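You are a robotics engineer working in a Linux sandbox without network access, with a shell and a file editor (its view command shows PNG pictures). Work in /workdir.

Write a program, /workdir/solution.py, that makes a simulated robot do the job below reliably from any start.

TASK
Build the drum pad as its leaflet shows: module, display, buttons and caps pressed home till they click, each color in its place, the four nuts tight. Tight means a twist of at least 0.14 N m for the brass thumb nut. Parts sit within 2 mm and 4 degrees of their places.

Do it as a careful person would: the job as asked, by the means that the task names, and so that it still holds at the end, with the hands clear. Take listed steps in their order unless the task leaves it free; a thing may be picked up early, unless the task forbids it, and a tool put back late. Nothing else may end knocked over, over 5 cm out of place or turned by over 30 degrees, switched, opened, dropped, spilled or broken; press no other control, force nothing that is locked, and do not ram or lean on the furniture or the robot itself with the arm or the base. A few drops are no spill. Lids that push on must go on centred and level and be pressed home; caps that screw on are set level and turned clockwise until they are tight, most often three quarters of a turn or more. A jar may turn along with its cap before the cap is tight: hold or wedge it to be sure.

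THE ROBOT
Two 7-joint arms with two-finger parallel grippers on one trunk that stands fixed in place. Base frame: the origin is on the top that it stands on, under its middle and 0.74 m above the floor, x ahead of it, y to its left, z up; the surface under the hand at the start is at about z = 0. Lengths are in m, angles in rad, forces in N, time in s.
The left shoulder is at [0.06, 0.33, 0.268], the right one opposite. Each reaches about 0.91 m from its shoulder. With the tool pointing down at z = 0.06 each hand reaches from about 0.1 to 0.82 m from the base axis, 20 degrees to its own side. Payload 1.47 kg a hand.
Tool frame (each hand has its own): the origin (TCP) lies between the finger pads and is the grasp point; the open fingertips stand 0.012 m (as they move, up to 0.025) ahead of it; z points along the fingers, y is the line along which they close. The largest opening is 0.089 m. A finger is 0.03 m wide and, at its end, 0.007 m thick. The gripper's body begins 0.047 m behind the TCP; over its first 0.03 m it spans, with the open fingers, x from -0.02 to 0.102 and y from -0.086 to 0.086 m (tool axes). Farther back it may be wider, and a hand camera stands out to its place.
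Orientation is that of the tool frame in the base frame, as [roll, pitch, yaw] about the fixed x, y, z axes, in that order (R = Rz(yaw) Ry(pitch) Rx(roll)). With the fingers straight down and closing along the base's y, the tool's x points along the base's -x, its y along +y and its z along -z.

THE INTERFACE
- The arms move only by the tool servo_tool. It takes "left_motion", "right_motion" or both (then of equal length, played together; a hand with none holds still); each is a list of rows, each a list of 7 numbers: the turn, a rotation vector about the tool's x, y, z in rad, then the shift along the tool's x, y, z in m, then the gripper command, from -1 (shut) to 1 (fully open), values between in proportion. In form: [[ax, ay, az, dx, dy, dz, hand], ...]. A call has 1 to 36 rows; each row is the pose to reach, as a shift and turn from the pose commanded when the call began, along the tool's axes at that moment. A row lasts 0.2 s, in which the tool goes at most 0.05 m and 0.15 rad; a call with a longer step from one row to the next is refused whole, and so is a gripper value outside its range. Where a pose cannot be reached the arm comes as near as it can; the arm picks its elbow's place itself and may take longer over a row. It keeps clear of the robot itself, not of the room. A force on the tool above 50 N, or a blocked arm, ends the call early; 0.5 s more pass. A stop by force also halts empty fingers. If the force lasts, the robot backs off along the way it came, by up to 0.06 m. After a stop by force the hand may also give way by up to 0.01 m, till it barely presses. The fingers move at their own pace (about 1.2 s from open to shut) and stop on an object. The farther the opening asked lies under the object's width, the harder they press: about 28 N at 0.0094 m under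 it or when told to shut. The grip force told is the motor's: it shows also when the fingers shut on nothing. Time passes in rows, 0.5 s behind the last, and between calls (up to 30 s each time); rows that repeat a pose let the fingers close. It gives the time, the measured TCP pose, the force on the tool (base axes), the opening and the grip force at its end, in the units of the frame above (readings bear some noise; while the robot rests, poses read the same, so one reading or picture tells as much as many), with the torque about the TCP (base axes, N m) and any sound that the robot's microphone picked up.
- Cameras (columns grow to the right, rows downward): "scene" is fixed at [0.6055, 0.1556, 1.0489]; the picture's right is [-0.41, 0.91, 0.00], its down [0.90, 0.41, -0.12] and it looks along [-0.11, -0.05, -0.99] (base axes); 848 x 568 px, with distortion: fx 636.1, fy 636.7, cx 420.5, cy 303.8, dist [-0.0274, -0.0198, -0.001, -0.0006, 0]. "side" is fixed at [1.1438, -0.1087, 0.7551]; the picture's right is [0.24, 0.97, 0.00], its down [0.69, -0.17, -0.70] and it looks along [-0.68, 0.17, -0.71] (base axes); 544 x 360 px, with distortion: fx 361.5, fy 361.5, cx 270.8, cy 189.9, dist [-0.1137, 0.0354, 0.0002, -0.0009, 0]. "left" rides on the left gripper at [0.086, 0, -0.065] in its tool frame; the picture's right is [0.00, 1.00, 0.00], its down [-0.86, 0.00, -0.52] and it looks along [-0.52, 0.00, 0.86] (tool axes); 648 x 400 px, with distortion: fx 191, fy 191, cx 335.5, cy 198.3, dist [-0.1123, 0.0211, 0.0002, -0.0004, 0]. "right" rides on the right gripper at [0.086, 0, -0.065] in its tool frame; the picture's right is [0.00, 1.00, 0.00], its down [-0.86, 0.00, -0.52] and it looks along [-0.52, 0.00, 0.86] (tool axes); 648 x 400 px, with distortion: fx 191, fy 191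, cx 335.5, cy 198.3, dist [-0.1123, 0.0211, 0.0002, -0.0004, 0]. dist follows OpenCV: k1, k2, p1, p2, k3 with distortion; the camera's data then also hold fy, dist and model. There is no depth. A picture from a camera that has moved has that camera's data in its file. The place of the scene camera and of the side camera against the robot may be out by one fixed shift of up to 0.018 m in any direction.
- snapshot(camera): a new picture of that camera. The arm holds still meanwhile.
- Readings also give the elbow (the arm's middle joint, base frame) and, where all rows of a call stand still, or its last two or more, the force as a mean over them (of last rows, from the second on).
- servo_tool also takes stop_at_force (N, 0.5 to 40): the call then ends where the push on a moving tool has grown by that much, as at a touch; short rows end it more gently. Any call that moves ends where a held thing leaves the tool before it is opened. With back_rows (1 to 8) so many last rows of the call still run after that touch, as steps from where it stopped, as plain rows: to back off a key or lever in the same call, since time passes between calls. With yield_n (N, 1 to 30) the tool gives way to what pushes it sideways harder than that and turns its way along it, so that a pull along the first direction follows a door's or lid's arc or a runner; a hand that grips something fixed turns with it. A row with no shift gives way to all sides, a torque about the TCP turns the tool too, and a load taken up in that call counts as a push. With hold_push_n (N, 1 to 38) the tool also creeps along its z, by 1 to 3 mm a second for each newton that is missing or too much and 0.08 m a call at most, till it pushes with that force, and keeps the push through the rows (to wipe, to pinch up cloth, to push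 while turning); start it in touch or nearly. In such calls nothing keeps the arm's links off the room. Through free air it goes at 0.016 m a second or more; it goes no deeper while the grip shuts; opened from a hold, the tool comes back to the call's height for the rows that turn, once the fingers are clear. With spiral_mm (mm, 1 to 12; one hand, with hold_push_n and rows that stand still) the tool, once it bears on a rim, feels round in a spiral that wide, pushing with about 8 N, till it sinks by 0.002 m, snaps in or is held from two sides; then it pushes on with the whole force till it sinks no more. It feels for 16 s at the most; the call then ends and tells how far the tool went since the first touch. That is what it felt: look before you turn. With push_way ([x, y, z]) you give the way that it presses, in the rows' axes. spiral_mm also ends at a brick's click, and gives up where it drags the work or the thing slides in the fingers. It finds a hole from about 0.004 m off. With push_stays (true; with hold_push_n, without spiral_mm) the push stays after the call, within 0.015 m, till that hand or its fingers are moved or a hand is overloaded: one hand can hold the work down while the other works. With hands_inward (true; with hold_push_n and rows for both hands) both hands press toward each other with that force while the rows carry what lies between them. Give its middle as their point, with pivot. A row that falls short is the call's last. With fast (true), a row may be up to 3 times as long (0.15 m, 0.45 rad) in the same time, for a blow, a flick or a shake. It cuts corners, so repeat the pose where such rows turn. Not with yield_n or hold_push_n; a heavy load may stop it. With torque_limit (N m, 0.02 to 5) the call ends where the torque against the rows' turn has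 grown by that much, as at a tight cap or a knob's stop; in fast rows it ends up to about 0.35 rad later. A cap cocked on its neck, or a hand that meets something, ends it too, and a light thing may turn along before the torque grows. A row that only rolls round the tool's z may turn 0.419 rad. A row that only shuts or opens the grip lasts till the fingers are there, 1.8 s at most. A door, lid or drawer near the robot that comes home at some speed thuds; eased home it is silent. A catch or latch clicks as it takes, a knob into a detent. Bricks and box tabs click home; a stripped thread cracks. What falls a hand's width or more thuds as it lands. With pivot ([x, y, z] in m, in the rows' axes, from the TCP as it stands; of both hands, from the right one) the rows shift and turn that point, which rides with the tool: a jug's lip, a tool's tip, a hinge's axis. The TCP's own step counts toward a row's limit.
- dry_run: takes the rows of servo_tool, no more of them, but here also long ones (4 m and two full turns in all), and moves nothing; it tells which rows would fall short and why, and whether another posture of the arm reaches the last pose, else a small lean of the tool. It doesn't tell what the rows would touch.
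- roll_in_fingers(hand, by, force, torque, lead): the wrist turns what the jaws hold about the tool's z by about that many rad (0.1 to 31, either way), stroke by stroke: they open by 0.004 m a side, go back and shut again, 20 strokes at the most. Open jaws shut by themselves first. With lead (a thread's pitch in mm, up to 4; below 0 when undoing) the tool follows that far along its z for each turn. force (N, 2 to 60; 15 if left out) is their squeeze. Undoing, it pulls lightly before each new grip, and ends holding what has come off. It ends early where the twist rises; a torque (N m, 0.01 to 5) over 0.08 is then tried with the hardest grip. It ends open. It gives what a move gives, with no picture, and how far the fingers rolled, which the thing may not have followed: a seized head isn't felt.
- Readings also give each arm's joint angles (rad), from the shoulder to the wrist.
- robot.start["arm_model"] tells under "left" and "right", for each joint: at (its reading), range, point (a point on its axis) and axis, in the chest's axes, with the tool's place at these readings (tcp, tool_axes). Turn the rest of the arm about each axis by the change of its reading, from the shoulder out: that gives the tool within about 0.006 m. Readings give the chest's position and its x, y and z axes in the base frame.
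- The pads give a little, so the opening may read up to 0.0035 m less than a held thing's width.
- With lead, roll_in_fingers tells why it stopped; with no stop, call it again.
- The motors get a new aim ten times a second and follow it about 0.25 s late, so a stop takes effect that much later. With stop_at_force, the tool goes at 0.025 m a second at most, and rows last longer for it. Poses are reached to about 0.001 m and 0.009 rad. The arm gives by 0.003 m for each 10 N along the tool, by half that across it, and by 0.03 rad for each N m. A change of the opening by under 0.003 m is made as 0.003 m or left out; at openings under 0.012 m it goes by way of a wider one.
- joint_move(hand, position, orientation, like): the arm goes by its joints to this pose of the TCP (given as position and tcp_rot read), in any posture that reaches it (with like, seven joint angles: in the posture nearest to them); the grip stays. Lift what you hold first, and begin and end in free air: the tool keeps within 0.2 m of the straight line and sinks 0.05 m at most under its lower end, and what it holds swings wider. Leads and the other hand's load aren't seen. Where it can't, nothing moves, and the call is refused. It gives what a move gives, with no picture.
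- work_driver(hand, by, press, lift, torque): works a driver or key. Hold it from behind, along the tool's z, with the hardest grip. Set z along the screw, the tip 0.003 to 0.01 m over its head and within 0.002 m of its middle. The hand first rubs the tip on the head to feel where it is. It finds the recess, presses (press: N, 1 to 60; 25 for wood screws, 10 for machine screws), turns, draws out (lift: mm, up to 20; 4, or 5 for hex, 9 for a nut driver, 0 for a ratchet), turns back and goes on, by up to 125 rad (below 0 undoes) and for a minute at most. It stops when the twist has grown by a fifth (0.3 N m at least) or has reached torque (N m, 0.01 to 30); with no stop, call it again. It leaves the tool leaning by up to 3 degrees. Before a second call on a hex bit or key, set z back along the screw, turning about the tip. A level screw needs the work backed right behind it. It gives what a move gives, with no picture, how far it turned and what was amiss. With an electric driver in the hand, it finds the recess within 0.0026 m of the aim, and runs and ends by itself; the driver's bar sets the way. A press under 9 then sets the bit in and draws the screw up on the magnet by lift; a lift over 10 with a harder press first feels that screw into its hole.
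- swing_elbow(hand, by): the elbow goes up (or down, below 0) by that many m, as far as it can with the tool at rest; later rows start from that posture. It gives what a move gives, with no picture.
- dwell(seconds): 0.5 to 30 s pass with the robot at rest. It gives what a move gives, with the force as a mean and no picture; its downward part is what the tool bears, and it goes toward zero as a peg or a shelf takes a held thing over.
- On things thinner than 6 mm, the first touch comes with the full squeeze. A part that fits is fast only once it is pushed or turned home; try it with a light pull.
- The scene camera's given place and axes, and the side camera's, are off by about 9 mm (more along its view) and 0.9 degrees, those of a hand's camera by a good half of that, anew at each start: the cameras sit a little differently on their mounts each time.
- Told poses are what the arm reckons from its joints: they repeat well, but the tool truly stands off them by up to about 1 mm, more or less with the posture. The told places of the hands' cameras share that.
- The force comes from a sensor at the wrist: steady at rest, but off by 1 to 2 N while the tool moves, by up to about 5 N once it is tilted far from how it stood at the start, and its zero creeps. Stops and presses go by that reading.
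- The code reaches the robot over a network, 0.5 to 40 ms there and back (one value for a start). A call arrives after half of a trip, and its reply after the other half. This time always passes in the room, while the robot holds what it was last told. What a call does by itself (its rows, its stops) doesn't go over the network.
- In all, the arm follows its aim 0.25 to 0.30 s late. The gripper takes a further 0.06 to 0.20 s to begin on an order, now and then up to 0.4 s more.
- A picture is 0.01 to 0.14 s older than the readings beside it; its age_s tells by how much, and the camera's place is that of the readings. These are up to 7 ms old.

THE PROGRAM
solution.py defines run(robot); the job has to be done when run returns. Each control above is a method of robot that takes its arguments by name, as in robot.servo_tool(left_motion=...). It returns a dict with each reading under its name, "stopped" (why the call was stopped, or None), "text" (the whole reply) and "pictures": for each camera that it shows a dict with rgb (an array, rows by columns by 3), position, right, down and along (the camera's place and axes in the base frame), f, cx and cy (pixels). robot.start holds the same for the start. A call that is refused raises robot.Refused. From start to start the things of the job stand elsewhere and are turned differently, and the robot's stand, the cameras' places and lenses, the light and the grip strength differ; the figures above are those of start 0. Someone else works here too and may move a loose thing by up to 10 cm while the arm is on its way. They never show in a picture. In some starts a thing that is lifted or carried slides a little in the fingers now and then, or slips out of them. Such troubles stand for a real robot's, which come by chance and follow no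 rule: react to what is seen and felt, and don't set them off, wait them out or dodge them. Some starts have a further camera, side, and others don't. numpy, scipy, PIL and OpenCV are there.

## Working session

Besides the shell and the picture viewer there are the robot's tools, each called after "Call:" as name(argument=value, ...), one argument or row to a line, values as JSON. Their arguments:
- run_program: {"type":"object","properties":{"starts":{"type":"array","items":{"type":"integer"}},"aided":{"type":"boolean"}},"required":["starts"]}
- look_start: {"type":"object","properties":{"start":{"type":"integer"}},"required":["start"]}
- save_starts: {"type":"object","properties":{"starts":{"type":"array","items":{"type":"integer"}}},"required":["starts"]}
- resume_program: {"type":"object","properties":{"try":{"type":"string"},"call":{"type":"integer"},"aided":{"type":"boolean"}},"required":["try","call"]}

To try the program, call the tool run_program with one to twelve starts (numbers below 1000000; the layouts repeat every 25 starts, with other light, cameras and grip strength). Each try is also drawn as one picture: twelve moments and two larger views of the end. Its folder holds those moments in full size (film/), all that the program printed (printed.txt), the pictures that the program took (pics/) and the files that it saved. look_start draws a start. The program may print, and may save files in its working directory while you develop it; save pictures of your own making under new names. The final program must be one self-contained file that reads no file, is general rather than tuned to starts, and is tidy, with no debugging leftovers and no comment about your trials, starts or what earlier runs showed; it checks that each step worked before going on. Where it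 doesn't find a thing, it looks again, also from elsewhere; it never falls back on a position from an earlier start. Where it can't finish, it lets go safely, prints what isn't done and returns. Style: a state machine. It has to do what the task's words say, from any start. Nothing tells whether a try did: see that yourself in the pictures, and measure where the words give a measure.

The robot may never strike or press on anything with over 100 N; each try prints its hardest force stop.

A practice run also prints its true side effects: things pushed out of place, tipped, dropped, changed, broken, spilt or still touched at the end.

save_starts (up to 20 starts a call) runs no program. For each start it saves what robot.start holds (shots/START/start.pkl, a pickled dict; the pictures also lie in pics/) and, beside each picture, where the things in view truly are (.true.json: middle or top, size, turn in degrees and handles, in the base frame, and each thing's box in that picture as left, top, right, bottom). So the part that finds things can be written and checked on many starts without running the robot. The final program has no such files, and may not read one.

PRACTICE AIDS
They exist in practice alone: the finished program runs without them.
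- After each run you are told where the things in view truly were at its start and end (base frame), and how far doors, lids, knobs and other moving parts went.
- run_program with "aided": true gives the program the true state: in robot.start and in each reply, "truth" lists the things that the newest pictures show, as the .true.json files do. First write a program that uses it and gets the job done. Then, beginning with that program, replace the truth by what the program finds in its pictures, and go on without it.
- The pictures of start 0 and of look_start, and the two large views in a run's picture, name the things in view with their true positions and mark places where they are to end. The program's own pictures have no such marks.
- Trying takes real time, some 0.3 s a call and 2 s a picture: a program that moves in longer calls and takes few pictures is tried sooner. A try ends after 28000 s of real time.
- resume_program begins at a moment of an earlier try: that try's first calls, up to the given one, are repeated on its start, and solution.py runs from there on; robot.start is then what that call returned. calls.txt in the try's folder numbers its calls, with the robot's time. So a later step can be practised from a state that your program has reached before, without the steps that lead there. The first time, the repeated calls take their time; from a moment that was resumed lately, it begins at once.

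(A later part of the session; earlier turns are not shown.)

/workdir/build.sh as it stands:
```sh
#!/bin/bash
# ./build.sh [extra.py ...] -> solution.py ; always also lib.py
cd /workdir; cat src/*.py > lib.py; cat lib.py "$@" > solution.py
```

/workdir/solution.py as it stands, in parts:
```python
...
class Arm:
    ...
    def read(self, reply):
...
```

```bash
cd /workdir
grep -h "FALLEN" runs/029_*/out.txt | cut -c1-200 | head -40; cat src/h_job.py
```

```text
  FALLEN board ERR [  2.99  -3.21 -19.66] tilt 11.9/12 yaw 0.37 way True cpu 0
  FALLEN board ERR [ -1.87   4.46 -18.61] tilt 14.8/15 yaw 0.30 way True cpu 1
  FALLEN plate ERR [0.41 0.38 2.85] tilt 7.6/8 yaw 0.23 way True cpu 0
  FALLEN plate FAR way True cpu 2
  FALLEN plate ERR [0.08 0.02 1.86] tilt 2.7/3 yaw -0.51 way True cpu 0
  FALLEN plate ERR [ 0.79 -0.25  2.51] tilt 14.0/14 yaw -0.31 way True cpu 0
  FALLEN plate ERR [-0.05  0.22  2.03] tilt 8.9/9 yaw -0.48 way True cpu 0
  FALLEN board ERR [  2.66   1.22 -19.27] tilt 9.5/9 yaw 0.13 way True cpu 0
  FALLEN board ERR [  4.33   1.87 -19.42] tilt 16.0/16 yaw 0.27 way True cpu 0
  FALLEN plate FAR way True cpu 3
  FALLEN plate ERR [-1.14 -0.11  1.71] tilt 9.9/10 yaw 0.22 way True cpu 0
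  FALLEN plate ERR [0.29 0.27 3.  ] tilt 14.1/14 yaw 0.07 way True cpu 0
  FALLEN board ERR [  1.08   2.62 -19.61] tilt 7.5/8 yaw 0.08 way True cpu 0
  FALLEN board ERR [  1.94  -1.38 -19.14] tilt 7.5/7 yaw 0.27 way False cpu 0
  FALLEN plate ERR [0.5  0.1  2.22] tilt 20.4/20 yaw 0.27 way True cpu 0
  FALLEN plate ERR [ 0.31 -0.58  1.76] tilt 22.5/22 yaw -0.22 way True cpu 0
  FALLEN plate ERR [0.31 0.68 2.29] tilt 4.9/5 yaw 0.25 way True cpu 0
  FALLEN board ERR [  2.58  -4.74 -19.53] tilt 15.9/16 yaw 0.09 way True cpu 0
  FALLEN board ERR [  3.57   3.55 -19.57] tilt 11.4/11 yaw 0.11 way False cpu 0
  FALLEN plate ERR [0.57 0.07 2.43] tilt 14.3/14 yaw -0.12 way True cpu 0
  FALLEN plate ERR [0.45 0.89 2.44] tilt 7.4/8 yaw 0.16 way True cpu 0
  FALLEN plate ERR [0.47 0.73 2.45] tilt 1.0/1 yaw 0.47 way False cpu 0
  FALLEN board ERR [  3.84   0.42 -19.77] tilt 12.0/12 yaw 0.59 way True cpu 0
  FALLEN board ERR [  0.25  -4.22 -19.35] tilt 11.7/12 yaw -0.33 way True cpu 0
  FALLEN plate ERR [ 0.03 -0.01  1.9 ] tilt 1.3/1 yaw 0.15 way True cpu 0
  FALLEN plate ERR [-0.22  0.27  1.73] tilt 8.3/8 yaw 0.16 way True cpu 0
  FALLEN plate ERR [-0.18 -0.01  2.39] tilt 1.3/1 yaw 0.27 way True cpu 0
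  FALLEN board ERR [ -1.67   5.44 -19.12] tilt 15.4/15 yaw 0.32 way True cpu 0
  FALLEN board ERR [  5.64  -6.07 -17.3 ] tilt 24.6/25 yaw -0.14 way True cpu 1
  FALLEN plate ERR [-0.83  0.13  2.72] tilt 1.4/1 yaw 0.33 way True cpu 0
  FALLEN plate ERR [-0.95 -0.1   2.04] tilt 8.8/9 yaw 0.21 way True cpu 0
  FALLEN plate ERR [ 0.52 -0.42  3.1 ] tilt 21.7/22 yaw -0.08 way True cpu 1
  FALLEN board ERR [ -6.67  -2.87 -18.51] tilt 18.1/18 yaw 0.46 way True cpu 0
  FALLEN board ERR [  2.96  -3.15 -19.57] tilt 12.3/12 yaw 0.16 way True cpu 0
  FALLEN plate ERR [ 0.14 -0.9   2.58] tilt 21.7/21 yaw -0.15 way True cpu 0
  FALLEN plate ERR [ 0.6  -0.1   1.95] tilt 11.4/11 yaw -0.08 way True cpu 0
  FALLEN plate ERR [-0.2  -0.46  2.74] tilt 9.2/9 yaw 0.40 way True cpu 0
  FALLEN board ERR [  0.99   2.36 -19.6 ] tilt 3.9/4 yaw 0.24 way True cpu 0
  FALLEN board ERR [ -1.98  -6.42 -19.22] tilt 20.9/21 yaw 0.51 way True cpu 0
  FALLEN plate ERR [0.81 0.73 1.87] tilt 19.7/20 yaw -0.12 way True cpu 1
# ------------------------------------------------------------------------------------------------
# The job
# ------------------------------------------------------------------------------------------------

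PATIENCE = 8
LOOKING = 0.056
TIGHT = 0.23
STROKE = 2.8
THREAD = 0.9 * MM
RUN_DOWN = 24
HANGING = 0.026
FIRM = 32
HARDEST = 47
HOPS = (around(1.3, 6), around(2.5, 10))


class Job:
    """The state machine. Each state is a method that returns the next; None ends the job."""

    def __init__(self, robot):
        self.robot = robot
        self.arms = [Arm(robot, side) for side in ("right", "left")]
        self.arm, self.todo = self.arms[0], list(STEPS)
        self.planner = self.bench = self.scene_camera = None
        self.part = self.plan = self.held = self.place = self.seat = None
        self.width = self.turned = 0.0
        self.setbacks = self.moves = self.tries = self.states = 0

    def run(self):
        state = self.survey
        while state:
            self.states += 1
            try:
                state = state()
            except (Setback, self.robot.Refused, ValueError) as trouble:
                print(f"Setback with {self.step}: {trouble}.")
                self.setbacks += 1
                state = self.recover if self.setbacks < PATIENCE + 6 else None
        print(f"Not done: {', '.join(map(str, self.todo))}." if self.todo else "All done.")

    @property
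    def step(self):
        return self.todo[0] if self.todo else "the last move"

    # Helpers

    def travel(self, goal, opening=None):
        """Takes the working arm to goal, over everything and with what it holds."""
        arm, load, pace = self.arm, np.zeros((0, 3)), BRISK
        if self.held and self.step.kind in PANELS:
            load, pace = self.held(box_points(*PANELS[self.step.kind].blocks[0], 0.02)), STEADY
        elif self.held:
            load, pace = self.part.at(self.held).skin, CARRYING
        arm.grip = arm.grip if opening is None else opening
        direct = arm.aim.near(goal, 0.012, 0.15)
        arm.follow([goal] if direct else self.planner.route(arm, goal, load) if self.planner
                   else list(arm.arc(goal)), goal, pace)
        if self.emptied():
            raise Setback("it left the fingers")

    def emptied(self):
        """Whether the fingers have lost what they held."""
        return self.held and self.arm.opening < self.width - 5 * MM

    def park(self):
        if not self.arm.pose.near(self.arm.home, 0.01, 0.05):
            self.travel(self.arm.home, FULL_OPENING)
            self.arm.unwind()

    def use(self, arm):
        if arm is not self.arm:
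            self.park()
            self.arm = arm

    def view_from(self, pose, opening=LOOKING):
        """A list of the view from that pose; it is empty if there is no pose."""
        if pose is None:
            return []
        with contextlib.suppress(FellShort):
            self.travel(pose, opening)
        return [self.arm.look()]

    def scene_view(self):
        for arm in self.arms:
            self.use(arm)
        self.park()
        return View(self.robot.snapshot(camera="scene")["pictures"]["scene"])

    def own_panel(self):
        """The loose panel on the working arm's side, and that side of the mat."""
        return ("plate", -1) if self.arm.side == "right" else ("board", 1)

    def views_over(self, point, height, turns):
        yaws = self.arm.azimuth(point) + np.array(turns) * DEG
        return [view for yaw in yaws for view in self.view_from(
            self.planner.viewpoint(self.arm, point, height, yaw=yaw), FULL_OPENING)]

    def views_along_mat(self, v):
        points = self.bench.mat([(self.own_panel()[1] * u, v, MAT) for u in (0.36, 0.21, 0.06)])
        return [view for point in points for view in self.views_over(point, 0.21, [0])]

    def handy(self, point):
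        return min(self.arms, key=lambda arm: abs(apart(point, arm.shoulder) - 0.45))

    def find(self, views, centre, radius, lost=False, laid=None):
        """Brings the map up to date around centre. Gives the nearest part for this step there."""
        views = [self.bench.paint(view) for view in views]
        steps = [step for step in self.todo if step.kind == self.step.kind]
        found = self.bench.find_parts(views, centre, radius, self.step.colour if lost else None,
                                      steps, laid)
        self.bench.renew(found, views, centre, radius, [(s.kind, s.colour) for s in self.todo])
        return min((part for part in self.wanted() if part in found),
                   key=lambda part: apart(part.pose.p, centre), default=None)

    def wanted(self):
        return [part for part in self.bench.loose
                if (part.kind, part.colour) == (self.step.kind, self.step.colour)]

    def take(self, pose):
        """Comes down on the thing at that pose as planned and closes the fingers on it."""
        arm, plan = self.arm, self.plan
        self.travel(plan.pick.raised(HOVER), plan.opening)
        arm.settle(plan.pick, 0.8 * MM)
        for _ in range(2):
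            if not arm.lower(arm.pose.p[2] - plan.pick.p[2], 6, SLOW):
                break
        if arm.pose.p[2] > plan.pick.p[2] + 2 * MM:
            raise Setback("the fingers met something on their way down")
        arm.open_to(0)
        self.width, held = plan.opening - 2 * GAP, plan.pick.inverse() * pose
        if not -4.5 * MM < arm.opening - self.width < 1.5 * MM:
            arm.open_to(max(plan.opening, arm.opening + GAP))
            raise Setback("the fingers didn't close on it as they should")
        self.held = held.shifted(arm.pose.local(plan.pick.p) * [1, 0, 1])
        self.place = self.bench.case.inverse() * plan.put * held
        self.tries, arm.clicked = 0, False

    def height(self):
        """How far what is held stands above its seat."""
        return (self.arm.pose * self.held).p[2] - self.seat.p[2]

    def lower_in(self):
        """Lowers what is held into its seat, trying around it if need be. True if it went in."""
        arm, fit, panel = self.arm, FITS[self.step.kind], self.step.kind in PANELS
        home = self.seat * self.held.inverse()
        mouth = home.p[2] + fit.mouth
        firm = fit.probe if panel or self.step.kind == "nut" else FIRM
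        for hop in HOPS[self.tries]:
            goal = home.shifted(home.R @ hop)
            arm.move(goal.at_height(arm.aim.p[2]))
            if self.height() > fit.entry + 8 * MM:
                arm.lower(self.height() - fit.entry - 5 * MM, 5, SLOW)
            arm.settle(goal, angle=0.004 if panel else 0.012)
            arm.press(lambda z: firm if z < mouth else fit.probe, home.p[2] - 2 * MM)
            if self.emptied() and not arm.clicked:
                raise Setback("it left the fingers")
            if self.step.kind == "nut" and self.height() < 1.5 * MM:
                raise Setback("it doesn't meet the thread")
            if arm.clicked or self.height() < fit.mouth:
                return True
            arm.lift(max(fit.entry - self.height(), 0) + 4 * MM)
        self.tries += 1
        if self.tries == len(HOPS):
            raise Setback("it doesn't go in")
        return False

    def let_go(self):
        self.held = None
        self.arm.open_to(self.width + 2 * GAP)

    def put_down(self, depth):
        """Lowers what is held by depth or till it touches, and leaves it there. Gives its pose."""
        if not self.arm.lower(depth - 7 * MM, 4, SLOW):
            self.arm.lower(7 * MM, 4)
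        pose = self.arm.pose * self.held
        self.let_go()
        self.arm.lift(HOVER)
        return pose

    def done(self):
        """Leaves the step behind, with the hand clear of it."""
        self.arm.lift(0.035)
        if self.step.kind not in PANELS:
            self.bench.loose.remove(self.part)
            self.bench.fitted.append(self.part.at(self.place))
        self.todo.pop(0)
        self.setbacks = self.moves = self.states = self.turned = 0
        self.part = None
        return self.choose

    # States: finding things

    def survey(self):
        """Finds the panels, calibrates both hands' cameras on them and maps the parts."""
        scene = self.scene_view()
        rough, panels, views = search_kit(scene), {}, [scene]
        self.bench = Bench(rough, search_leaflet(scene, rough["case"]))
        self.planner = Planner(self.bench, self.arms)
        for arm in self.arms:
            self.use(arm)
            name, side = self.own_panel()
            own = self.views_over(rough[name].p, 0.2, [70 * side, -70 * side])
            along = self.views_along_mat(-0.17)
            case = self.views_over(rough["case"]((0.05 * side, 0, 0)), 0.2, [60, -60])
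            shown = [name] * len(own) + [None] * len(along) + ["case"] * len(case)
            found, misfit = calibrate(arm, own + along + case, shown, rough)
            if misfit > 0.8 or not {name, "case"} <= set(found):
                raise Setback(f"the {arm.side} camera's pictures don't agree")
            off = panels.setdefault("case", found["case"]).p - found["case"].p
            arm.bias, panels[name] = arm.bias + off, found[name].shifted(off)
            views += own + along + case
        align_scene(scene, rough, panels)
        self.bench = Bench(panels, search_leaflet(scene, panels["case"]))
        self.planner = Planner(self.bench, self.arms)
        self.scene_camera = scene.told
        self.find(views, self.bench.case.p, 0.62)
        return self.choose

    def choose(self):
        if not self.todo or self.setbacks > PATIENCE or self.states > 90:
            return self.finish
        if self.step.kind in PANELS:
            return self.take_panel
        if self.part not in self.wanted():
            self.part = min(self.wanted(), default=None, key=lambda part: (
                not PANELS["case"].covers(self.bench.case, part.pose.p),
                part.pose.tilt - part.score))
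        return self.inspect if self.part else self.search

    def search(self):
        """Looks over the whole mat again for a part that is missing."""
        scene = self.scene_view()
        scene.told = self.scene_camera
        if self.step.kind in PANELS:
            self.bench.find_again(self.step.kind, scene)
            point = self.bench.panels[self.step.kind].p
            self.use(self.handy(point))
            self.bench.measure_fallen(self.step.kind, self.views_over(point, 0.26, [60, -60]))
            return self.choose
        views = [scene]
        for arm in self.arms:
            self.use(arm)
            views += self.views_along_mat(-0.17) + self.views_along_mat(0.02)
        if not self.find(views, self.bench.case.p, 0.62, lost=True):
            raise Setback("it is nowhere to be seen")
        return self.choose

    def inspect(self):
        """Looks at the part from two sides or more, and plans what to do with it."""
        point = self.part.pose.p
        plan = self.planner.for_part(self.part, self.step, self.moves)
        laid = self.part if self.moves and abs(self.part.pose.axis[2]) < 0.7 else None
        self.use(plan.arm if plan else self.handy(point))
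        viewpoint = functools.partial(self.planner.viewpoint, self.arm)
        above = plan.pick.raised(HOVER) if plan else viewpoint(point, 0.17)
        views = self.view_from(viewpoint(point, 0.17, unlike=[above(MOUNT.p)] if above else []))
        views += self.view_from(above)
        self.bench.loose.remove(self.part)
        self.part = self.find(views, point, 0.07, lost=True, laid=laid)
        if not self.part:
            for _ in range(2):
                views += self.view_from(viewpoint(point, 0.22, unlike=[v.camera.p for v in views]))
            self.part = self.find(views[-2:], point, 0.16, lost=True)
            return self.choose
        if self.part.lead < 0.09 and self.part.kind in ("nut", "cap"):
            for side in level(heading(self.part.pose.axis) + np.arange(3) * np.pi / 2):
                views += self.view_from(viewpoint(self.part.pose.p, 0.13, side=side))
            self.part = self.find(views, self.part.pose.p, 0.03, lost=True, laid=laid)
        self.plan = self.part and self.planner.for_part(self.part, self.step, self.moves)
        if self.part and not self.plan:
            self.part, self.plan = self.planner.clearing(self.part)
            plan = self.plan
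        if not self.plan:
            raise Setback("there is no way to take it")
        return self.take_part if self.plan.arm is self.arm or plan is self.plan else self.choose

    # States: the board and the plate

    def take_panel(self):
        """Looks at the case from where the panel will hang over it, then takes the panel.

        One that has fallen onto the case goes back to its stand first.
        """
        name, bench = self.step.kind, self.bench
        back = bench.in_the_way(name)
        for look_at in ("case", name, None)[int(back):]:
            goal = bench.rests[name] if back else bench.case * self.step.place
            self.plan = self.planner.for_panel(name, goal)
            if not self.plan:
                raise Setback("there is no way to take it")
            self.use(self.plan.arm)
            if look_at == "case":
                view, = self.view_from(self.plan.put.raised(HANGING), self.plan.opening)
                self.seat = bench.locate(view, "case", LOOSE) * self.step.place
            elif look_at:
                view, = self.view_from(self.plan.pick.raised(HOVER), self.plan.opening)
                bench.locate(view, name)
        self.take(bench.panels[name])
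        return self.put_back if back else self.fit_panel

    def put_back(self):
        """Lays the panel that is held on its stand."""
        name, bench = self.step.kind, self.bench
        self.travel((bench.rests[name] * self.held.inverse()).raised(HOVER))
        self.put_down(HOVER + 3 * MM)
        bench.panels[name] = bench.rests[name]
        bench.update()
        return self.choose

    def fit_panel(self):
        """Hangs the panel over the case, sees how it sits in the fingers and lowers it."""
        arm, name = self.arm, self.step.kind
        self.travel((self.seat * self.held.inverse()).raised(HANGING))
        pose, share = find_held_panel(name, arm.look(), arm.pose * self.held)
        if share < 0.45:
            raise Setback("it doesn't show as it should in the fingers")
        self.held = arm.pose.inverse() * pose
        if not self.lower_in():
            return self.fit_panel
        self.let_go()
        self.bench.mounted[name] = self.step.place
        self.bench.update()
        return self.done()

    # States: the small parts

    def take_part(self):
        pose = self.part.pose
        self.use(self.plan.arm)
        self.take(Pose.flat(pose.p, pose.yaw) if self.plan.final else pose)
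        self.bench.loose.remove(self.part)
        if not self.plan.final:
            return self.set_down
        self.seat = self.bench.case * self.step.place
        centred = apart(pose.p, self.seat.p) < 2 * MM
        aligned = not self.part.shape.box or abs(wrap(pose.yaw - self.seat.yaw)) < 3 * DEG
        sunk = self.height() < FITS[self.step.kind].mouth + 2 * MM
        return self.fasten if centred and aligned and sunk else self.fit_part

    def set_down(self):
        """Puts the part on a free spot of the mat, turned as planned."""
        self.travel(self.plan.put.raised(HOVER))
        pose = self.put_down(HOVER + MM)
        if pose.tilt < 35 * DEG:
            pose = Pose.flat(pose.p, pose.yaw).at_height(MAT + self.part.shape.height / 2)
        self.part = self.part.at(pose)
        self.bench.loose.append(self.part)
        self.moves += 1
        return self.choose

    def fit_part(self):
        """Holds the part over its seat, sees both in one picture and lowers it in."""
        arm, fit = self.arm, FITS[self.step.kind]
        self.travel((self.bench.case * self.place * self.held.inverse()).raised(0.08 - fit.foot))
        view = self.bench.paint(arm.look())
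        expected, self.held = self.held, in_fingers(self.part.at(self.held), view)
        if not self.held.near(expected, 2.2 * MM, 0.3):
            raise Setback("it doesn't sit in the fingers as it should")
        view.hide(arm.pose(self.part.at(self.held).skin))
        self.bench.locate(view, spot=self.place.p + UP * (fit.entry - self.part.shape.height / 2))
        self.seat = self.bench.case * self.place
        return self.fasten if self.lower_in() else self.fit_part

    def fasten(self):
        """Leaves the part in its seat, where it counts as loose till it has clicked or is tight."""
        self.let_go()
        self.part = self.part.at(self.seat)
        self.bench.loose.append(self.part)
        return self.screw if self.step.kind == "nut" else self.press

    def press(self):
        """Presses the part home with the shut fingers, unless it has clicked already."""
        arm = self.arm
        top = self.seat.p[2] + self.part.shape.height / 2 + tip_lead(0)
        for _ in range(2):
            if not arm.clicked:
                arm.move(Pose(self.seat.p, arm.aim.R).at_height(top + 0.01))
                arm.open_to(0)
                arm.press(lambda z: HARDEST, top - 3 * MM)
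        if not arm.clicked:
            raise Setback("it doesn't click home")
        return self.done()

    def screw(self):
        """Runs the nut down stroke by stroke, till a slow stroke confirms that it is tight."""
        arm, snug = self.arm, False
        lowest = self.seat.p[2] - self.part.shape.height / 2 + 2.5 * MM + tip_lead(self.width)
        for _ in range(16):
            first = min(max(arm.twist, 1 - STROKE), STROKE) if snug else STROKE
            arm.roll_to(first)
            arm.open_to(0)
            if arm.opening < self.width - 5 * MM:
                raise Setback("it isn't on its stud")
            stopped = arm.roll_to(*((first - 1, 0.1) if snug else [-STROKE]), torque_limit=TIGHT)
            self.turned += first - arm.twist
            sinking = THREAD * (first - arm.twist) / (2 * np.pi)
            arm.open_to(self.plan.opening)
            if stopped and snug and self.turned > RUN_DOWN:
                return self.done()
            snug = stopped and not snug
            arm.move(arm.aim.at_height(max(arm.aim.p[2] - sinking, lowest)))
        raise Setback("it doesn't get tight")

    # States: trouble and the end

    def recover(self):
        """Gets the hand clear, puts down what it still holds, or looks for what it has lost."""
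        arm = self.arm
        arm.aim = arm.pose
        arm.play([arm.aim] * 2)
        lost, panel = self.emptied(), self.todo and self.step.kind in PANELS
        if lost:
            self.held = None
        arm.lift(max((0.16 if panel else 0.12) - arm.aim.p[2], 0.01))
        if self.setbacks > PATIENCE + 2 or self.setbacks > PATIENCE and not self.held:
            return self.finish
        if self.held and panel:
            return self.put_back
        if self.held:
            self.plan = self.planner.set_aside(arm, self.part.at(self.held), self.width + 2 * GAP)
            if not self.plan:
                raise Setback("there is no room to put it down")
            return self.set_down
        self.park()
        if not self.scene_camera:
            return self.survey
        return self.search if lost or panel and self.setbacks > 1 else self.choose

    def finish(self):
        """Lowers what is still held till it touches, lets go and takes both hands away."""
        if self.held:
            self.put_down(self.arm.aim.p[2])
        for arm in self.arms:
            self.use(arm)
        self.park()


def run(robot):
    Job(robot).run()
```

```bash
cd /workdir && cat e1.py && ./build.sh dev.py e1.py && python3 -c "import ast;ast.parse(open('solution.py').read())" && cat sm && cat lg
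```

```text
STOP=lambda job,name: job.robot.clock>2600
#!/usr/bin/env python3
# sm RUN : one summary per start
import sys,glob,re
for d in sorted(glob.glob('runs/%03d_start*'%int(sys.argv[1])),key=lambda d:int(d.split('start')[1])):
    if len(sys.argv)>2 and d.split('start')[1] not in sys.argv[2:]:continue
    L=open(d+'/out.txt').read().splitlines();n=0;ev=[];step='';presses=0;name=''
    for l in L:
        m=re.match(r'\s+#(\d+) ',l)
        if m:n=int(m[1])
        if l.startswith('STATE'):
            w=l.split();name=w[3];step=' '.join(w[5:-2]).replace(' at ','').replace(', ',',')
            if name=='search':ev.append('#%d search %s'%(n,step))
        if l.startswith('SETBACK'):ev.append('#%d %s %s: %s'%(n,name,step,re.sub(r'SETBACK the \w+( \w+ at \(.*?\))? ','',l)))
        if m and re.search('arm le|lean|would meet|blocked|left the|thud|crack|out of reac',l) and not (ev and ev[-1].startswith('  ') and n-int(ev[-1].split()[0][1:])<6):ev.append('  #%d %s'%(n,l[l.rfind('{'):][:130]))
        if l.startswith('  held'):presses=0
        if l.startswith('  pressed'):presses+=1
        if l.startswith('  height') and presses>1:ev.append('#%d hops %d %s'%(n,presses,step))
        if 'REFUSED' in l or 'Error' in l:ev.append(l[:200])
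    print('==',d,L[-2][:70],'|',L[-1]);print('\n'.join(ev[:40]))
#!/bin/bash
# lg RUN START [from_call to_call] : summary, or full lines between calls
f=$(ls -d runs/$(printf %03d $1)_start$2)/out.txt
if [ -z "$3" ]; then grep -v '^     #\|fit_edges\|^Setback' $f | sed 's/ wall [0-9]*//; s/STATE //; s/  */ /g' | cut -c1-170
else awk -v a=$3 -v b=$4 '/^     #/{n=substr($1,2)+0} n>=a&&n<=b' $f | sed "s/  */ /g; s/'//g; s/ servo//; s/stop_at_force/saf/; s/stopped: stopped in //" | cut -c1-200; fi
```

Call:
run_program(
  starts=[127,202,206,214,215,217,218,200,204,221],
  aided=true,
)

```text
start 127: the program ran to its end; ended at 1737 s after 1239 calls; force stops 0; side effects: none; picture: runs/030_start127/film.png
truly, at the start (base frame, m): encoder board middle [0.193, 0.087, 0.045], turned 135.0 degrees; face plate middle [0.619, -0.315, 0.025], turned 135.0 degrees; controller module middle [0.528, -0.209, 0.016], turned -133.0 degrees; round display middle [0.663, -0.045, 0.015], turned 73.0 degrees; brass thumb nut middle [0.65, -0.144, 0.016], turned 130.0 degrees; brass thumb nut middle [0.612, -0.103, 0.016], turned -19.0 degrees; brass thumb nut middle [0.454, 0.065, 0.016], turned -151.0 degrees; brass thumb nut middle [0.484, 0.167, 0.007], turned -117.0 degrees; arcade button middle [0.315, 0.107, 0.022], turned 84.0 degrees; arcade button middle [0.311, 0.247, 0.028], turned 135.0 degrees; arcade button middle [0.223, 0.244, 0.028], turned 135.0 degrees; arcade button middle [0.603, -0.013, 0.022], turned 70.0 degrees; arcade button middle [0.269, 0.29, 0.028], turned 135.0 degrees; arcade button middle [0.286, 0.201, 0.023], turned 24.0 degrees; arcade button middle [0.34, 0.046, 0.022], turned -78.0 degrees; arcade button middle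 [0.372, 0.183, 0.023], turned 179.0 degrees
truly, at the end (base frame, m): encoder board middle [0.426, -0.088, 0.045], turned 134.0 degrees; face plate middle [0.426, -0.089, 0.051], turned 134.0 degrees; controller module middle [0.45, -0.14, 0.034], turned 135.0 degrees; round display middle [0.388, -0.124, 0.041], turned 134.0 degrees; brass thumb nut middle [0.547, -0.11, 0.059], turned 103.0 degrees; brass thumb nut middle [0.408, 0.034, 0.059], turned -42.0 degrees; brass thumb nut middle [0.304, -0.067, 0.059], turned -170.0 degrees; brass thumb nut middle [0.444, -0.21, 0.059], turned 43.0 degrees; arcade button middle [0.445, -0.037, 0.045], turned -63.0 degrees; arcade button middle [0.449, -0.1, 0.045], turned 104.0 degrees; arcade button middle [0.415, -0.066, 0.045], turned 74.0 degrees; arcade button middle [0.412, -0.002, 0.045], turned 40.0 degrees; arcade button middle [0.512, -0.105, 0.045], turned 76.0 degrees; arcade button middle [0.479, -0.071, 0.045], turned -88.0 degrees; arcade button middle [0.482, -0.135, 0.045], turned 15.0 degrees; arcade button middle [0.382, -0.031, 0.045], turned 15.0 degrees

start 202: the program ran to its end; ended at 1742 s after 1200 calls; force stops 0; side effects: none; picture: runs/030_start202/film.png
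truly, at the start (base frame, m): encoder board middle [0.193, 0.087, 0.045], turned 135.0 degrees; face plate middle [0.619, -0.315, 0.025], turned 135.0 degrees; controller module middle [0.528, -0.209, 0.016], turned -133.0 degrees; round display middle [0.663, -0.045, 0.015], turned 73.0 degrees; brass thumb nut middle [0.65, -0.144, 0.016], turned 130.0 degrees; brass thumb nut middle [0.612, -0.103, 0.016], turned -19.0 degrees; brass thumb nut middle [0.454, 0.065, 0.016], turned -151.0 degrees; brass thumb nut middle [0.484, 0.167, 0.007], turned -117.0 degrees; arcade button middle [0.315, 0.107, 0.022], turned 84.0 degrees; arcade button middle [0.311, 0.247, 0.028], turned 135.0 degrees; arcade button middle [0.223, 0.244, 0.028], turned 135.0 degrees; arcade button middle [0.603, -0.013, 0.022], turned 70.0 degrees; arcade button middle [0.269, 0.29, 0.028], turned 135.0 degrees; arcade button middle [0.286, 0.201, 0.023], turned 24.0 degrees; arcade button middle [0.34, 0.046, 0.022], turned -78.0 degrees; arcade button middle [0.372, 0.183, 0.023], turned 179.0 degrees
truly, at the end (base frame, m): encoder board middle [0.423, -0.09, 0.045], turned 135.0 degrees; face plate middle [0.423, -0.09, 0.051], turned 135.0 degrees; controller module middle [0.448, -0.141, 0.033], turned 135.0 degrees; round display middle [0.386, -0.127, 0.041], turned 135.0 degrees; brass thumb nut middle [0.403, 0.032, 0.059], turned 133.0 degrees; brass thumb nut middle [0.545, -0.109, 0.059], turned -50.0 degrees; brass thumb nut middle [0.301, -0.069, 0.06], turned -163.0 degrees; brass thumb nut middle [0.443, -0.211, 0.059], turned 83.0 degrees; arcade button middle [0.48, -0.135, 0.045], turned -9.0 degrees; arcade button middle [0.446, -0.102, 0.045], turned 105.0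 degrees; arcade button middle [0.412, -0.068, 0.045], turned 78.0 degrees; arcade button middle [0.378, -0.034, 0.045], turned 83.0 degrees; arcade button middle [0.509, -0.106, 0.045], turned 68.0 degrees; arcade button middle [0.475, -0.072, 0.045], turned -82.0 degrees; arcade button middle [0.441, -0.038, 0.045], turned -49.0 degrees; arcade button middle [0.408, -0.004, 0.045], turned -17.0 degrees

start 206: the program ran to its end; ended at 1291 s after 933 calls; force stops 0; side effects: none; picture: runs/030_start206/film.png
truly, at the start (base frame, m): encoder board middle [0.448, 0.175, 0.045], turned 90.0 degrees; face plate middle [0.465, -0.41, 0.025], turned 90.0 degrees; controller module middle [0.633, 0.036, 0.016], turned -33.0 degrees; round display middle [0.548, -0.264, 0.019], turned -26.0 degrees; brass thumb nut middle [0.618, -0.25, 0.016], turned -4.0 degrees; brass thumb nut middle [0.626, -0.091, 0.016], turned -23.0 degrees; brass thumb nut middle [0.491, 0.035, 0.016], turned -94.0 degrees; brass thumb nut middle [0.591, -0.174, 0.016], turned 10.0 degrees; arcade button middle [0.542, 0.038, 0.023], turned -84.0 degrees; arcade button middle [0.63, 0.202, 0.023], turned -77.0 degrees; arcade button middle [0.58, 0.265, 0.028], turned 90.0 degrees; arcade button middle [0.652, 0.098, 0.023], turned -7.0 degrees; arcade button middle [0.645, 0.265, 0.028], turned 90.0 degrees; arcade button middle [0.606, -0.023, 0.023], turned 111.0 degrees; arcade button middle [0.567, 0.164, 0.023], turned 82.0 degrees; arcade button middle [0.645, 0.145, 0.028], turned 90.0 degrees
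truly, at the end (base frame, m): encoder board middle [0.485, -0.112, 0.045], turned 90.0 degrees; face plate middle [0.485, -0.112, 0.051], turned 91.0 degrees; controller module middle [0.466, -0.166, 0.033], turned 90.0 degrees; round display middle [0.433, -0.112, 0.041], turned 90.0 degrees; brass thumb nut middle [0.412, -0.012, 0.059], turned -2.0 degrees; brass thumb nut middle [0.413, -0.212, 0.059], turned -59.0 degrees; brass thumb nut middle [0.557, -0.211, 0.059], turned 166.0 degrees; brass thumb nut middle [0.556, -0.011, 0.059], turned 15.0 degrees; arcade button middle [0.493, -0.184, 0.045], turned -116.0 degrees; arcade button middle [0.493, -0.136, 0.045], turned 35.0 degrees; arcade button middle [0.492, -0.088, 0.045], turned 42.0 degrees; arcade button middle [0.534, -0.04, 0.045], turned -125.0 degrees; arcade button middle [0.535, -0.184, 0.045], turned 60.0 degrees; arcade button middle [0.535, -0.136, 0.045], turned 24.0 degrees; arcade button middle [0.534, -0.088, 0.045], turned -104.0 degrees; arcade button middle [0.492, -0.04, 0.045], turned 60.0 degrees

start 214: the program ran to its end; ended at 1475 s after 1048 calls; force stops 0; side effects: none; picture: runs/030_start214/film.png
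truly, at the start (base frame, m): encoder board middle [0.448, 0.075, 0.045], turned 90.0 degrees; face plate middle [0.465, -0.51, 0.025], turned 90.0 degrees; controller module middle [0.628, -0.294, 0.016], turned -36.0 degrees; round display middle [0.514, -0.063, 0.019], turned -66.0 degrees; brass thumb nut middle [0.568, -0.361, 0.016], turned -166.0 degrees; brass thumb nut middle [0.69, -0.06, 0.009], turned 80.0 degrees; brass thumb nut middle [0.708, -0.436, 0.007], turned -123.0 degrees; brass thumb nut middle [0.593, -0.115, 0.016], turned -165.0 degrees; arcade button middle [0.58, 0.045, 0.028], turned 90.0 degrees; arcade button middle [0.701, 0.116, 0.013], turned 9.0 degrees; arcade button middle [0.598, 0.177, 0.023], turned -99.0 degrees; arcade button middle [0.559, 0.095, 0.023], turned -136.0 degrees; arcade button middle [0.645, 0.165, 0.028], turned 90.0 degrees; arcade button middle [0.596, -0.167, 0.023], turned -139.0 degrees; arcade button middle [0.616, -0.069, 0.023], turned 47.0 degrees; arcade button middle [0.666, 0.041, 0.023], turned -124.0 degrees
truly, at the end (base frame, m): encoder board middle [0.488, -0.208, 0.045], turned 89.0 degrees; face plate middle [0.489, -0.208, 0.051], turned 89.0 degrees; controller module middle [0.468, -0.262, 0.033], turned 89.0 degrees; round display middle [0.436, -0.208, 0.041], turned 89.0 degrees; brass thumb nut middle [0.417, -0.108, 0.059], turned 121.0 degrees; brass thumb nut middle [0.561, -0.109, 0.059], turned 54.0 degrees; brass thumb nut middle [0.415, -0.308, 0.059], turned 54.0 degrees; brass thumb nut middle [0.559, -0.309, 0.059], turned 177.0 degrees; arcade button middle [0.496, -0.28, 0.045], turned 59.0 degrees; arcade button middle [0.496, -0.232, 0.045], turned -64.0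 degrees; arcade button middle [0.497, -0.184, 0.045], turned 19.0 degrees; arcade button middle [0.497, -0.136, 0.045], turned -102.0 degrees; arcade button middle [0.538, -0.281, 0.045], turned 44.0 degrees; arcade button middle [0.538, -0.233, 0.045], turned 114.0 degrees; arcade button middle [0.539, -0.185, 0.045], turned 48.0 degrees; arcade button middle [0.539, -0.137, 0.045], turned -108.0 degrees

start 215: the program ran to its end; ended at 1422 s after 978 calls; force stops 0; side effects: none; picture: runs/030_start215/film.png
truly, at the start (base frame, m): encoder board middle [0.448, 0.275, 0.045], turned 90.0 degrees; face plate middle [0.465, -0.31, 0.025], turned 90.0 degrees; controller module middle [0.688, -0.151, 0.007], turned 90.0 degrees; round display middle [0.663, 0.111, 0.019], turned -10.0 degrees; brass thumb nut middle [0.523, -0.169, 0.016], turned 155.0 degrees; brass thumb nut middle [0.604, -0.13, 0.016], turned -20.0 degrees; brass thumb nut middle [0.699, -0.091, 0.007], turned 70.0 degrees; brass thumb nut middle [0.635, -0.081, 0.016], turned -137.0 degrees; arcade button middle [0.524, 0.143, 0.022], turned -83.0 degrees; arcade button middle [0.645, 0.305, 0.028], turned 90.0 degrees; arcade button middle [0.58, 0.365, 0.028], turned 90.0 degrees; arcade button middle [0.667, 0.062, 0.023], turned 66.0 degrees; arcade button middle [0.669, 0.354, 0.022], turned 56.0 degrees; arcade button middle [0.58, 0.305, 0.028], turned 90.0 degrees; arcade button middle [0.6, 0.158, 0.023], turned 42.0 degrees; arcade button middle [0.565, 0.257, 0.023], turned -157.0 degrees
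truly, at the end (base frame, m): encoder board middle [0.486, -0.009, 0.045], turned 88.0 degrees; face plate middle [0.487, -0.009, 0.051], turned 89.0 degrees; controller module middle [0.466, -0.062, 0.033], turned 88.0 degrees; round display middle [0.434, -0.007, 0.041], turned 89.0 degrees; brass thumb nut middle [0.417, 0.092, 0.059], turned 164.0 degrees; brass thumb nut middle [0.556, -0.111, 0.059], turned -33.0 degrees; brass thumb nut middle [0.561, 0.089, 0.059], turned -153.0 degrees; brass thumb nut middle [0.412, -0.107, 0.059], turned 177.0 degrees; arcade button middle [0.493, -0.081, 0.045], turned 76.0 degrees; arcade button middle [0.495, -0.033, 0.045], turned 44.0 degrees; arcade button middle [0.496, 0.015, 0.045], turned 44.0 degrees; arcade button middle [0.497, 0.063, 0.045], turned 4.0 degrees; arcade button middle [0.537, -0.034, 0.045], turned 56.0 degrees; arcade button middle [0.535, -0.082, 0.045], turned 59.0 degrees; arcade button middle [0.538, 0.014, 0.045], turned -73.0 degrees; arcade button middle [0.539, 0.062, 0.045], turned 5.0 degrees

start 217: the program ran to its end; ended at 891 s after 642 calls; force stops 1, the hardest at 50 N; side effects: none; picture: runs/030_start217/film.png
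truly, at the start (base frame, m): encoder board middle [0.448, 0.175, 0.045], turned 90.0 degrees; face plate middle [0.465, -0.41, 0.025], turned 90.0 degrees; controller module middle [0.658, -0.211, 0.016], turned 175.0 degrees; round display middle [0.584, 0.037, 0.019], turned -145.0 degrees; brass thumb nut middle [0.537, 0.038, 0.016], turned -26.0 degrees; brass thumb nut middle [0.705, -0.383, 0.007], turned 20.0 degrees; brass thumb nut middle [0.631, -0.301, 0.016], turned -39.0 degrees; brass thumb nut middle [0.567, 0.084, 0.016], turned 155.0 degrees; arcade button middle [0.557, 0.148, 0.023], turned -17.0 degrees; arcade button middle [0.643, 0.015, 0.022], turned 59.0 degrees; arcade button middle [0.565, 0.264, 0.023], turned -34.0 degrees; arcade button middle [0.698, -0.157, 0.013], turned -29.0 degrees; arcade button middle [0.651, 0.221, 0.023], turned -97.0 degrees; arcade button middle [0.626, -0.042, 0.023], turned 43.0 degrees; arcade button middle [0.469, 0.048, 0.023], turned -85.0 degrees; arcade button middle [0.669, 0.08, 0.021], turned -96.0 degrees
truly, at the end (base frame, m): encoder board middle [0.487, -0.111, 0.045], turned 90.0 degrees; face plate middle [0.465, -0.41, 0.025], turned 90.0 degrees; controller module middle [0.468, -0.166, 0.032], turned 90.0 degrees; round display middle [0.404, 0.069, 0.019], turned 161.0 degrees; brass thumb nut middle [0.538, 0.038, 0.016], turned -26.0 degrees; brass thumb nut middle [0.705, -0.383, 0.007], turned 20.0 degrees; brass thumb nut middle [0.632, -0.301, 0.016], turned -39.0 degrees; brass thumb nut middle [0.568, 0.084, 0.016], turned 155.0 degrees; arcade button middle [0.557, 0.148, 0.023], turned -17.0 degrees; arcade button middle [0.643, 0.015, 0.022], turned 59.0 degrees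; arcade button middle [0.565, 0.263, 0.023], turned -35.0 degrees; arcade button middle [0.698, -0.157, 0.013], turned -29.0 degrees; arcade button middle [0.652, 0.221, 0.023], turned -97.0 degrees; arcade button middle [0.627, -0.042, 0.023], turned 43.0 degrees; arcade button middle [0.469, 0.048, 0.023], turned -87.0 degrees; arcade button middle [0.67, 0.08, 0.021], turned -95.0 degrees

start 218: the program ran to its end; ended at 1347 s after 973 calls; force stops 0; side effects: none; picture: runs/030_start218/film.png
truly, at the start (base frame, m): encoder board middle [0.448, 0.175, 0.045], turned 90.0 degrees; face plate middle [0.465, -0.41, 0.025], turned 90.0 degrees; controller module middle [0.633, -0.352, 0.016], turned 125.0 degrees; round display middle [0.646, 0.028, 0.019], turned 79.0 degrees; brass thumb nut middle [0.7, -0.093, 0.007], turned -69.0 degrees; brass thumb nut middle [0.63, -0.186, 0.016], turned -172.0 degrees; brass thumb nut middle [0.655, -0.035, 0.016], turned 75.0 degrees; brass thumb nut middle [0.597, -0.078, 0.016], turned 161.0 degrees; arcade button middle [0.54, 0.057, 0.022], turned 134.0 degrees; arcade button middle [0.645, 0.205, 0.028], turned 90.0 degrees; arcade button middle [0.58, 0.265, 0.028], turned 90.0 degrees; arcade button middle [0.599, 0.1, 0.022], turned 72.0 degrees; arcade button middle [0.705, 0.262, 0.014], turned 9.0 degrees; arcade button middle [0.558, 0.194, 0.023], turned -22.0 degrees; arcade button middle [0.595, 0.043, 0.023], turned -137.0 degrees; arcade button middle [0.645, 0.145, 0.028], turned 90.0 degrees
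truly, at the end (base frame, m): encoder board middle [0.487, -0.11, 0.045], turned 89.0 degrees; face plate middle [0.487, -0.109, 0.051], turned 90.0 degrees; controller module middle [0.467, -0.163, 0.032], turned 89.0 degrees; round display middle [0.435, -0.109, 0.041], turned 89.0 degrees; brass thumb nut middle [0.414, -0.21, 0.059], turned -160.0 degrees; brass thumb nut middle [0.415, -0.01, 0.059], turned -178.0 degrees; brass thumb nut middle [0.558, -0.211, 0.06], turned 64.0 degrees; brass thumb nut middle [0.559, -0.011, 0.059], turned 164.0 degrees; arcade button middle [0.537, -0.086, 0.045], turned 37.0 degrees; arcade button middle [0.495, -0.133, 0.045], turned 45.0 degrees; arcade button middle [0.495, -0.085, 0.045], turned 45.0 degrees; arcade button middle [0.537, -0.038, 0.045], turned -91.0 degrees; arcade button middle [0.536, -0.182, 0.045], turned 153.0 degrees; arcade button middle [0.537, -0.134, 0.045], turned -110.0 degrees; arcade button middle [0.494, -0.181, 0.045], turned 20.0 degrees; arcade button middle [0.495, -0.037, 0.045], turned 62.0 degrees

start 200: the program ran to its end; ended at 775 s after 481 calls; force stops 0; side effects: none; picture: runs/030_start200/film.png
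truly, at the start (base frame, m): encoder board middle [0.193, 0.158, 0.045], turned 135.0 degrees; face plate middle [0.619, -0.244, 0.025], turned 135.0 degrees; controller module middle [0.569, 0.014, 0.016], turned -129.0 degrees; round display middle [0.578, -0.081, 0.019], turned -94.0 degrees; brass thumb nut middle [0.575, 0.09, 0.016], turned 166.0 degrees; brass thumb nut middle [0.673, -0.135, 0.016], turned 174.0 degrees; brass thumb nut middle [0.722, -0.038, 0.009], turned 141.0 degrees; brass thumb nut middle [0.351, 0.115, 0.016], turned 29.0 degrees; arcade button middle [0.294, 0.271, 0.023], turned 53.0 degrees; arcade button middle [0.34, 0.346, 0.018], turned 27.0 degrees; arcade button middle [0.223, 0.315, 0.028], turned 135.0 degrees; arcade button middle [0.376, 0.277, 0.023], turned 177.0 degrees; arcade button middle [0.269, 0.361, 0.028], turned 135.0 degrees; arcade button middle [0.415, 0.186, 0.023], turned -24.0 degrees; arcade button middle [0.336, 0.17, 0.023], turned -62.0 degrees; arcade button middle [0.478, 0.154, 0.023], turned -94.0 degrees
truly, at the end (base frame, m): encoder board middle [0.527, 0.07, 0.061], turned 128.0 degrees; face plate middle [0.619, -0.244, 0.025], turned 135.0 degrees; controller module middle [0.544, 0.015, 0.059], turned 129.0 degrees; round display middle [0.578, -0.081, 0.019], turned -94.0 degrees; brass thumb nut middle [0.575, 0.09, 0.016], turned 166.0 degrees; brass thumb nut middle [0.674, -0.136, 0.016], turned 174.0 degrees; brass thumb nut middle [0.723, -0.038, 0.009], turned 142.0 degrees; brass thumb nut middle [0.352, 0.115, 0.016], turned 29.0 degrees; arcade button middle [0.292, 0.273, 0.022], turned 113.0 degrees; arcade button middle [0.341, 0.345, 0.017], turned 14.0 degrees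; arcade button middle [0.223, 0.315, 0.028], turned 135.0 degrees; arcade button middle [0.376, 0.274, 0.023], turned -118.0 degrees; arcade button middle [0.269, 0.361, 0.028], turned 135.0 degrees; arcade button middle [0.414, 0.182, 0.023], turned -89.0 degrees; arcade button middle [0.334, 0.169, 0.023], turned -127.0 degrees; arcade button middle [0.481, 0.154, 0.022], turned -32.0 degrees

start 204: the program ran to its end; ended at 1359 s after 938 calls; force stops 0; side effects: none; picture: runs/030_start204/film.png
truly, at the start (base frame, m): encoder board middle [0.448, 0.175, 0.045], turned 90.0 degrees; face plate middle [0.465, -0.41, 0.025], turned 90.0 degrees; controller module middle [0.63, -0.24, 0.016], turned 90.0 degrees; round display middle [0.608, -0.034, 0.019], turned -113.0 degrees; brass thumb nut middle [0.687, -0.311, 0.009], turned -86.0 degrees; brass thumb nut middle [0.574, -0.313, 0.016], turned -100.0 degrees; brass thumb nut middle [0.604, -0.141, 0.016], turned 74.0 degrees; brass thumb nut middle [0.588, -0.253, 0.016], turned -168.0 degrees; arcade button middle [0.553, 0.077, 0.023], turned 59.0 degrees; arcade button middle [0.667, 0.152, 0.022], turned 41.0 degrees; arcade button middle [0.555, 0.273, 0.023], turned 22.0 degrees; arcade button middle [0.634, 0.064, 0.023], turned -72.0 degrees; arcade button middle [0.645, 0.265, 0.028], turned 90.0 degrees; arcade button middle [0.547, 0.179, 0.023], turned 145.0 degrees; arcade button middle [0.67, -0.033, 0.022], turned 50.0 degrees; arcade button middle [0.611, 0.117, 0.023], turned -81.0 degrees
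truly, at the end (base frame, m): encoder board middle [0.487, -0.111, 0.045], turned 89.0 degrees; face plate middle [0.487, -0.111, 0.051], turned 89.0 degrees; controller module middle [0.467, -0.165, 0.033], turned 88.0 degrees; round display middle [0.435, -0.11, 0.041], turned 89.0 degrees; brass thumb nut middle [0.414, -0.211, 0.059], turned -17.0 degrees; brass thumb nut middle [0.558, -0.212, 0.059], turned -111.0 degrees; brass thumb nut middle [0.56, -0.012, 0.059], turned 73.0 degrees; brass thumb nut middle [0.416, -0.011, 0.059], turned 114.0 degrees; arcade button middle [0.538, -0.087, 0.045], turned -103.0 degrees; arcade button middle [0.495, -0.135, 0.045], turned -4.0 degrees; arcade button middle [0.496, -0.087, 0.045], turned 49.0 degrees; arcade button middle [0.538, -0.039, 0.045], turned -129.0 degrees; arcade button middle [0.537, -0.183, 0.045], turned 60.0 degrees; arcade button middle [0.537, -0.135, 0.045], turned 49.0 degrees; arcade button middle [0.495, -0.183, 0.045], turned 23.0 degrees; arcade button middle [0.496, -0.039, 0.045], turned 51.0 degrees

start 221: the program ran to its end; ended at 1652 s after 1154 calls; force stops 0; side effects: none; picture: runs/030_start221/film.png
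truly, at the start (base frame, m): encoder board middle [0.398, 0.225, 0.045], turned 90.0 degrees; face plate middle [0.415, -0.36, 0.025], turned 90.0 degrees; controller module middle [0.606, -0.077, 0.016], turned -180.0 degrees; round display middle [0.548, -0.06, 0.019], turned -168.0 degrees; brass thumb nut middle [0.61, -0.335, 0.016], turned -40.0 degrees; brass thumb nut middle [0.618, -0.037, 0.016], turned -178.0 degrees; brass thumb nut middle [0.638, -0.001, 0.009], turned 82.0 degrees; brass thumb nut middle [0.594, -0.188, 0.016], turned 80.0 degrees; arcade button middle [0.517, 0.162, 0.022], turned 157.0 degrees; arcade button middle [0.615, 0.214, 0.022], turned -40.0 degrees; arcade button middle [0.528, 0.325, 0.023], turned 53.0 degrees; arcade button middle [0.47, 0.103, 0.023], turned 177.0 degrees; arcade button middle [0.595, 0.315, 0.028], turned 90.0 degrees; arcade button middle [0.55, 0.26, 0.023], turned -81.0 degrees; arcade button middle [0.525, 0.078, 0.023], turned -76.0 degrees; arcade button middle [0.607, 0.153, 0.023], turned -120.0 degrees
truly, at the end (base frame, m): encoder board middle [0.437, -0.059, 0.045], turned 89.0 degrees; face plate middle [0.437, -0.059, 0.051], turned 90.0 degrees; controller module middle [0.417, -0.113, 0.032], turned 89.0 degrees; round display middle [0.385, -0.059, 0.041], turned 89.0 degrees; brass thumb nut middle [0.365, 0.041, 0.059], turned -17.0 degrees; brass thumb nut middle [0.508, -0.16, 0.059], turned 132.0 degrees; brass thumb nut middle [0.364, -0.159, 0.059], turned -121.0 degrees; brass thumb nut middle [0.509, 0.04, 0.059], turned 69.0 degrees; arcade button middle [0.445, -0.131, 0.045], turned 18.0 degrees; arcade button middle [0.445, -0.083, 0.045], turned 41.0 degrees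; arcade button middle [0.445, -0.035, 0.045], turned 24.0 degrees; arcade button middle [0.487, 0.013, 0.045], turned 55.0 degrees; arcade button middle [0.487, -0.131, 0.045], turned 45.0 degrees; arcade button middle [0.487, -0.083, 0.045], turned 2.0 degrees; arcade button middle [0.487, -0.035, 0.045], turned -31.0 degrees; arcade button middle [0.445, 0.013, 0.045], turned -158.0 degrees
```

```bash
cd /workdir; ./sm 30 | cut -c1-200
```

```text
== runs/030_start127 All done. | END 1736.6 real 3742 rss 364 0
#71 fit_part blue module(-54,19): it doesn't sit in the fingers as it should
#165 hops 7 blue module(-54,19)
#258 hops 4 slate display(0,52)
#343 hops 3 brass nut(-100,-72)
#825 hops 4 blue button(72,-8)
#925 hops 3 white button(-24,-50)
#1008 hops 4 red button(24,-50)
== runs/030_start200 Not done: the blue module at (-54, 19), the slate display at (0, 52),  | END 774.8 real 1865 rss 379 19
#167 hops 7 blue module(-54,19)
#169 fit_part blue module(-54,19): it doesn't sit in the fingers as it should
#186 search blue module(-54,19)
#221 search blue module(-54,19): it is nowhere to be seen
#224 search blue module(-54,19)
#256 search blue module(-54,19): it is nowhere to be seen
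#261 search blue module(-54,19)
#297 search blue module(-54,19): it is nowhere to be seen
#300 search blue module(-54,19)
#332 search blue module(-54,19): it is nowhere to be seen
#337 search blue module(-54,19)
#369 search blue module(-54,19): it is nowhere to be seen
#374 search blue module(-54,19)
#406 search blue module(-54,19): it is nowhere to be seen
#411 search blue module(-54,19)
#443 search blue module(-54,19): it is nowhere to be seen
#446 search blue module(-54,19)
#477 search blue module(-54,19): it is nowhere to be seen
== runs/030_start202 All done. | END 1742.1 real 3611 rss 365 0
#96 hops 2 blue module(-54,19)
#114 fit_part slate display(0,52): it doesn't sit in the fingers as it should
#589 hops 4 yellow button(-24,-8)
#744 hops 3 white button(-72,-50)
#817 hops 4 white button(-24,-50)
#909 hops 4 red button(24,-50)
#993 hops 5 blue button(72,-50)
#1157 take_part blue cap(72,52): the fingers didn't close on it as they should
== runs/030_start204 All done. | END 1359.4 real 2820 rss 374 0
#325 hops 4 brass nut(100,-72)
== runs/030_start206 All done. | END 1291.0 real 2861 rss 369 0
#150 hops 7 blue module(-54,19)
#302 hops 2 brass nut(100,72)
== runs/030_start214 All done. | END 1475.1 real 3159 rss 377 0
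#594 hops 4 green button(24,-8)
#662 hops 3 blue button(72,-8)
#727 hops 3 white button(-72,-50)
#805 hops 4 white button(-24,-50)
#871 hops 2 red button(24,-50)
== runs/030_start215 All done. | END 1422.0 real 3029 rss 378 0
#161 hops 5 slate display(0,52)
#420 search brass nut(-100,72)
#790 hops 3 red button(24,-50)
== runs/030_start217 Not done: the slate display at (0, 52), the plate, the brass nut at (- | END 890.6 real 1937 rss 376 18
#134 hops 3 slate display(0,52)
#164 press slate display(0,52): it doesn't click home
#172 inspect slate display(0,52): there is no way to take it
#199 take_part slate display(0,52): the fingers didn't close on it as they should
#211 inspect slate display(0,52): there is no way to take it
#326 hops 7 slate display(0,52)
#458 hops 11 slate display(0,52)
#458 fit_part slate display(0,52): it doesn't go in
#485 search slate display(0,52)
#531 fit_part slate display(0,52): it doesn't sit in the fingers as it should
#551 search slate display(0,52)
#579 search slate display(0,52): it is nowhere to be seen
#584 search slate display(0,52)
#610 search slate display(0,52): it is nowhere to be seen
#613 search slate display(0,52)
#639 search slate display(0,52): it is nowhere to be seen
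== runs/030_start218 All done. | END 1347.2 real 2936 rss 375 0
  #206 {'stopped': 'stopped in row 4: the held thing left the tool; the commanded pose is now the measured '}
#206 fit_part brass nut(100,72): it left the fingers
#209 search brass nut(100,72)
#787 hops 4 red button(24,-50)
== runs/030_start221 All done. | END 1651.8 real 3444 rss 380 0
#187 hops 3 slate display(0,52)
#418 hops 4 brass nut(100,-72)
#696 hops 4 green button(24,-8)
  #706 {'stopped': 'stopped in row 8: the held thing left the tool; the commanded pose is now the measured o'}
#706 set_down blue button(72,-8): it left the fingers
#709 search blue button(72,-8)
#971 hops 4 blue button(72,-50)
```

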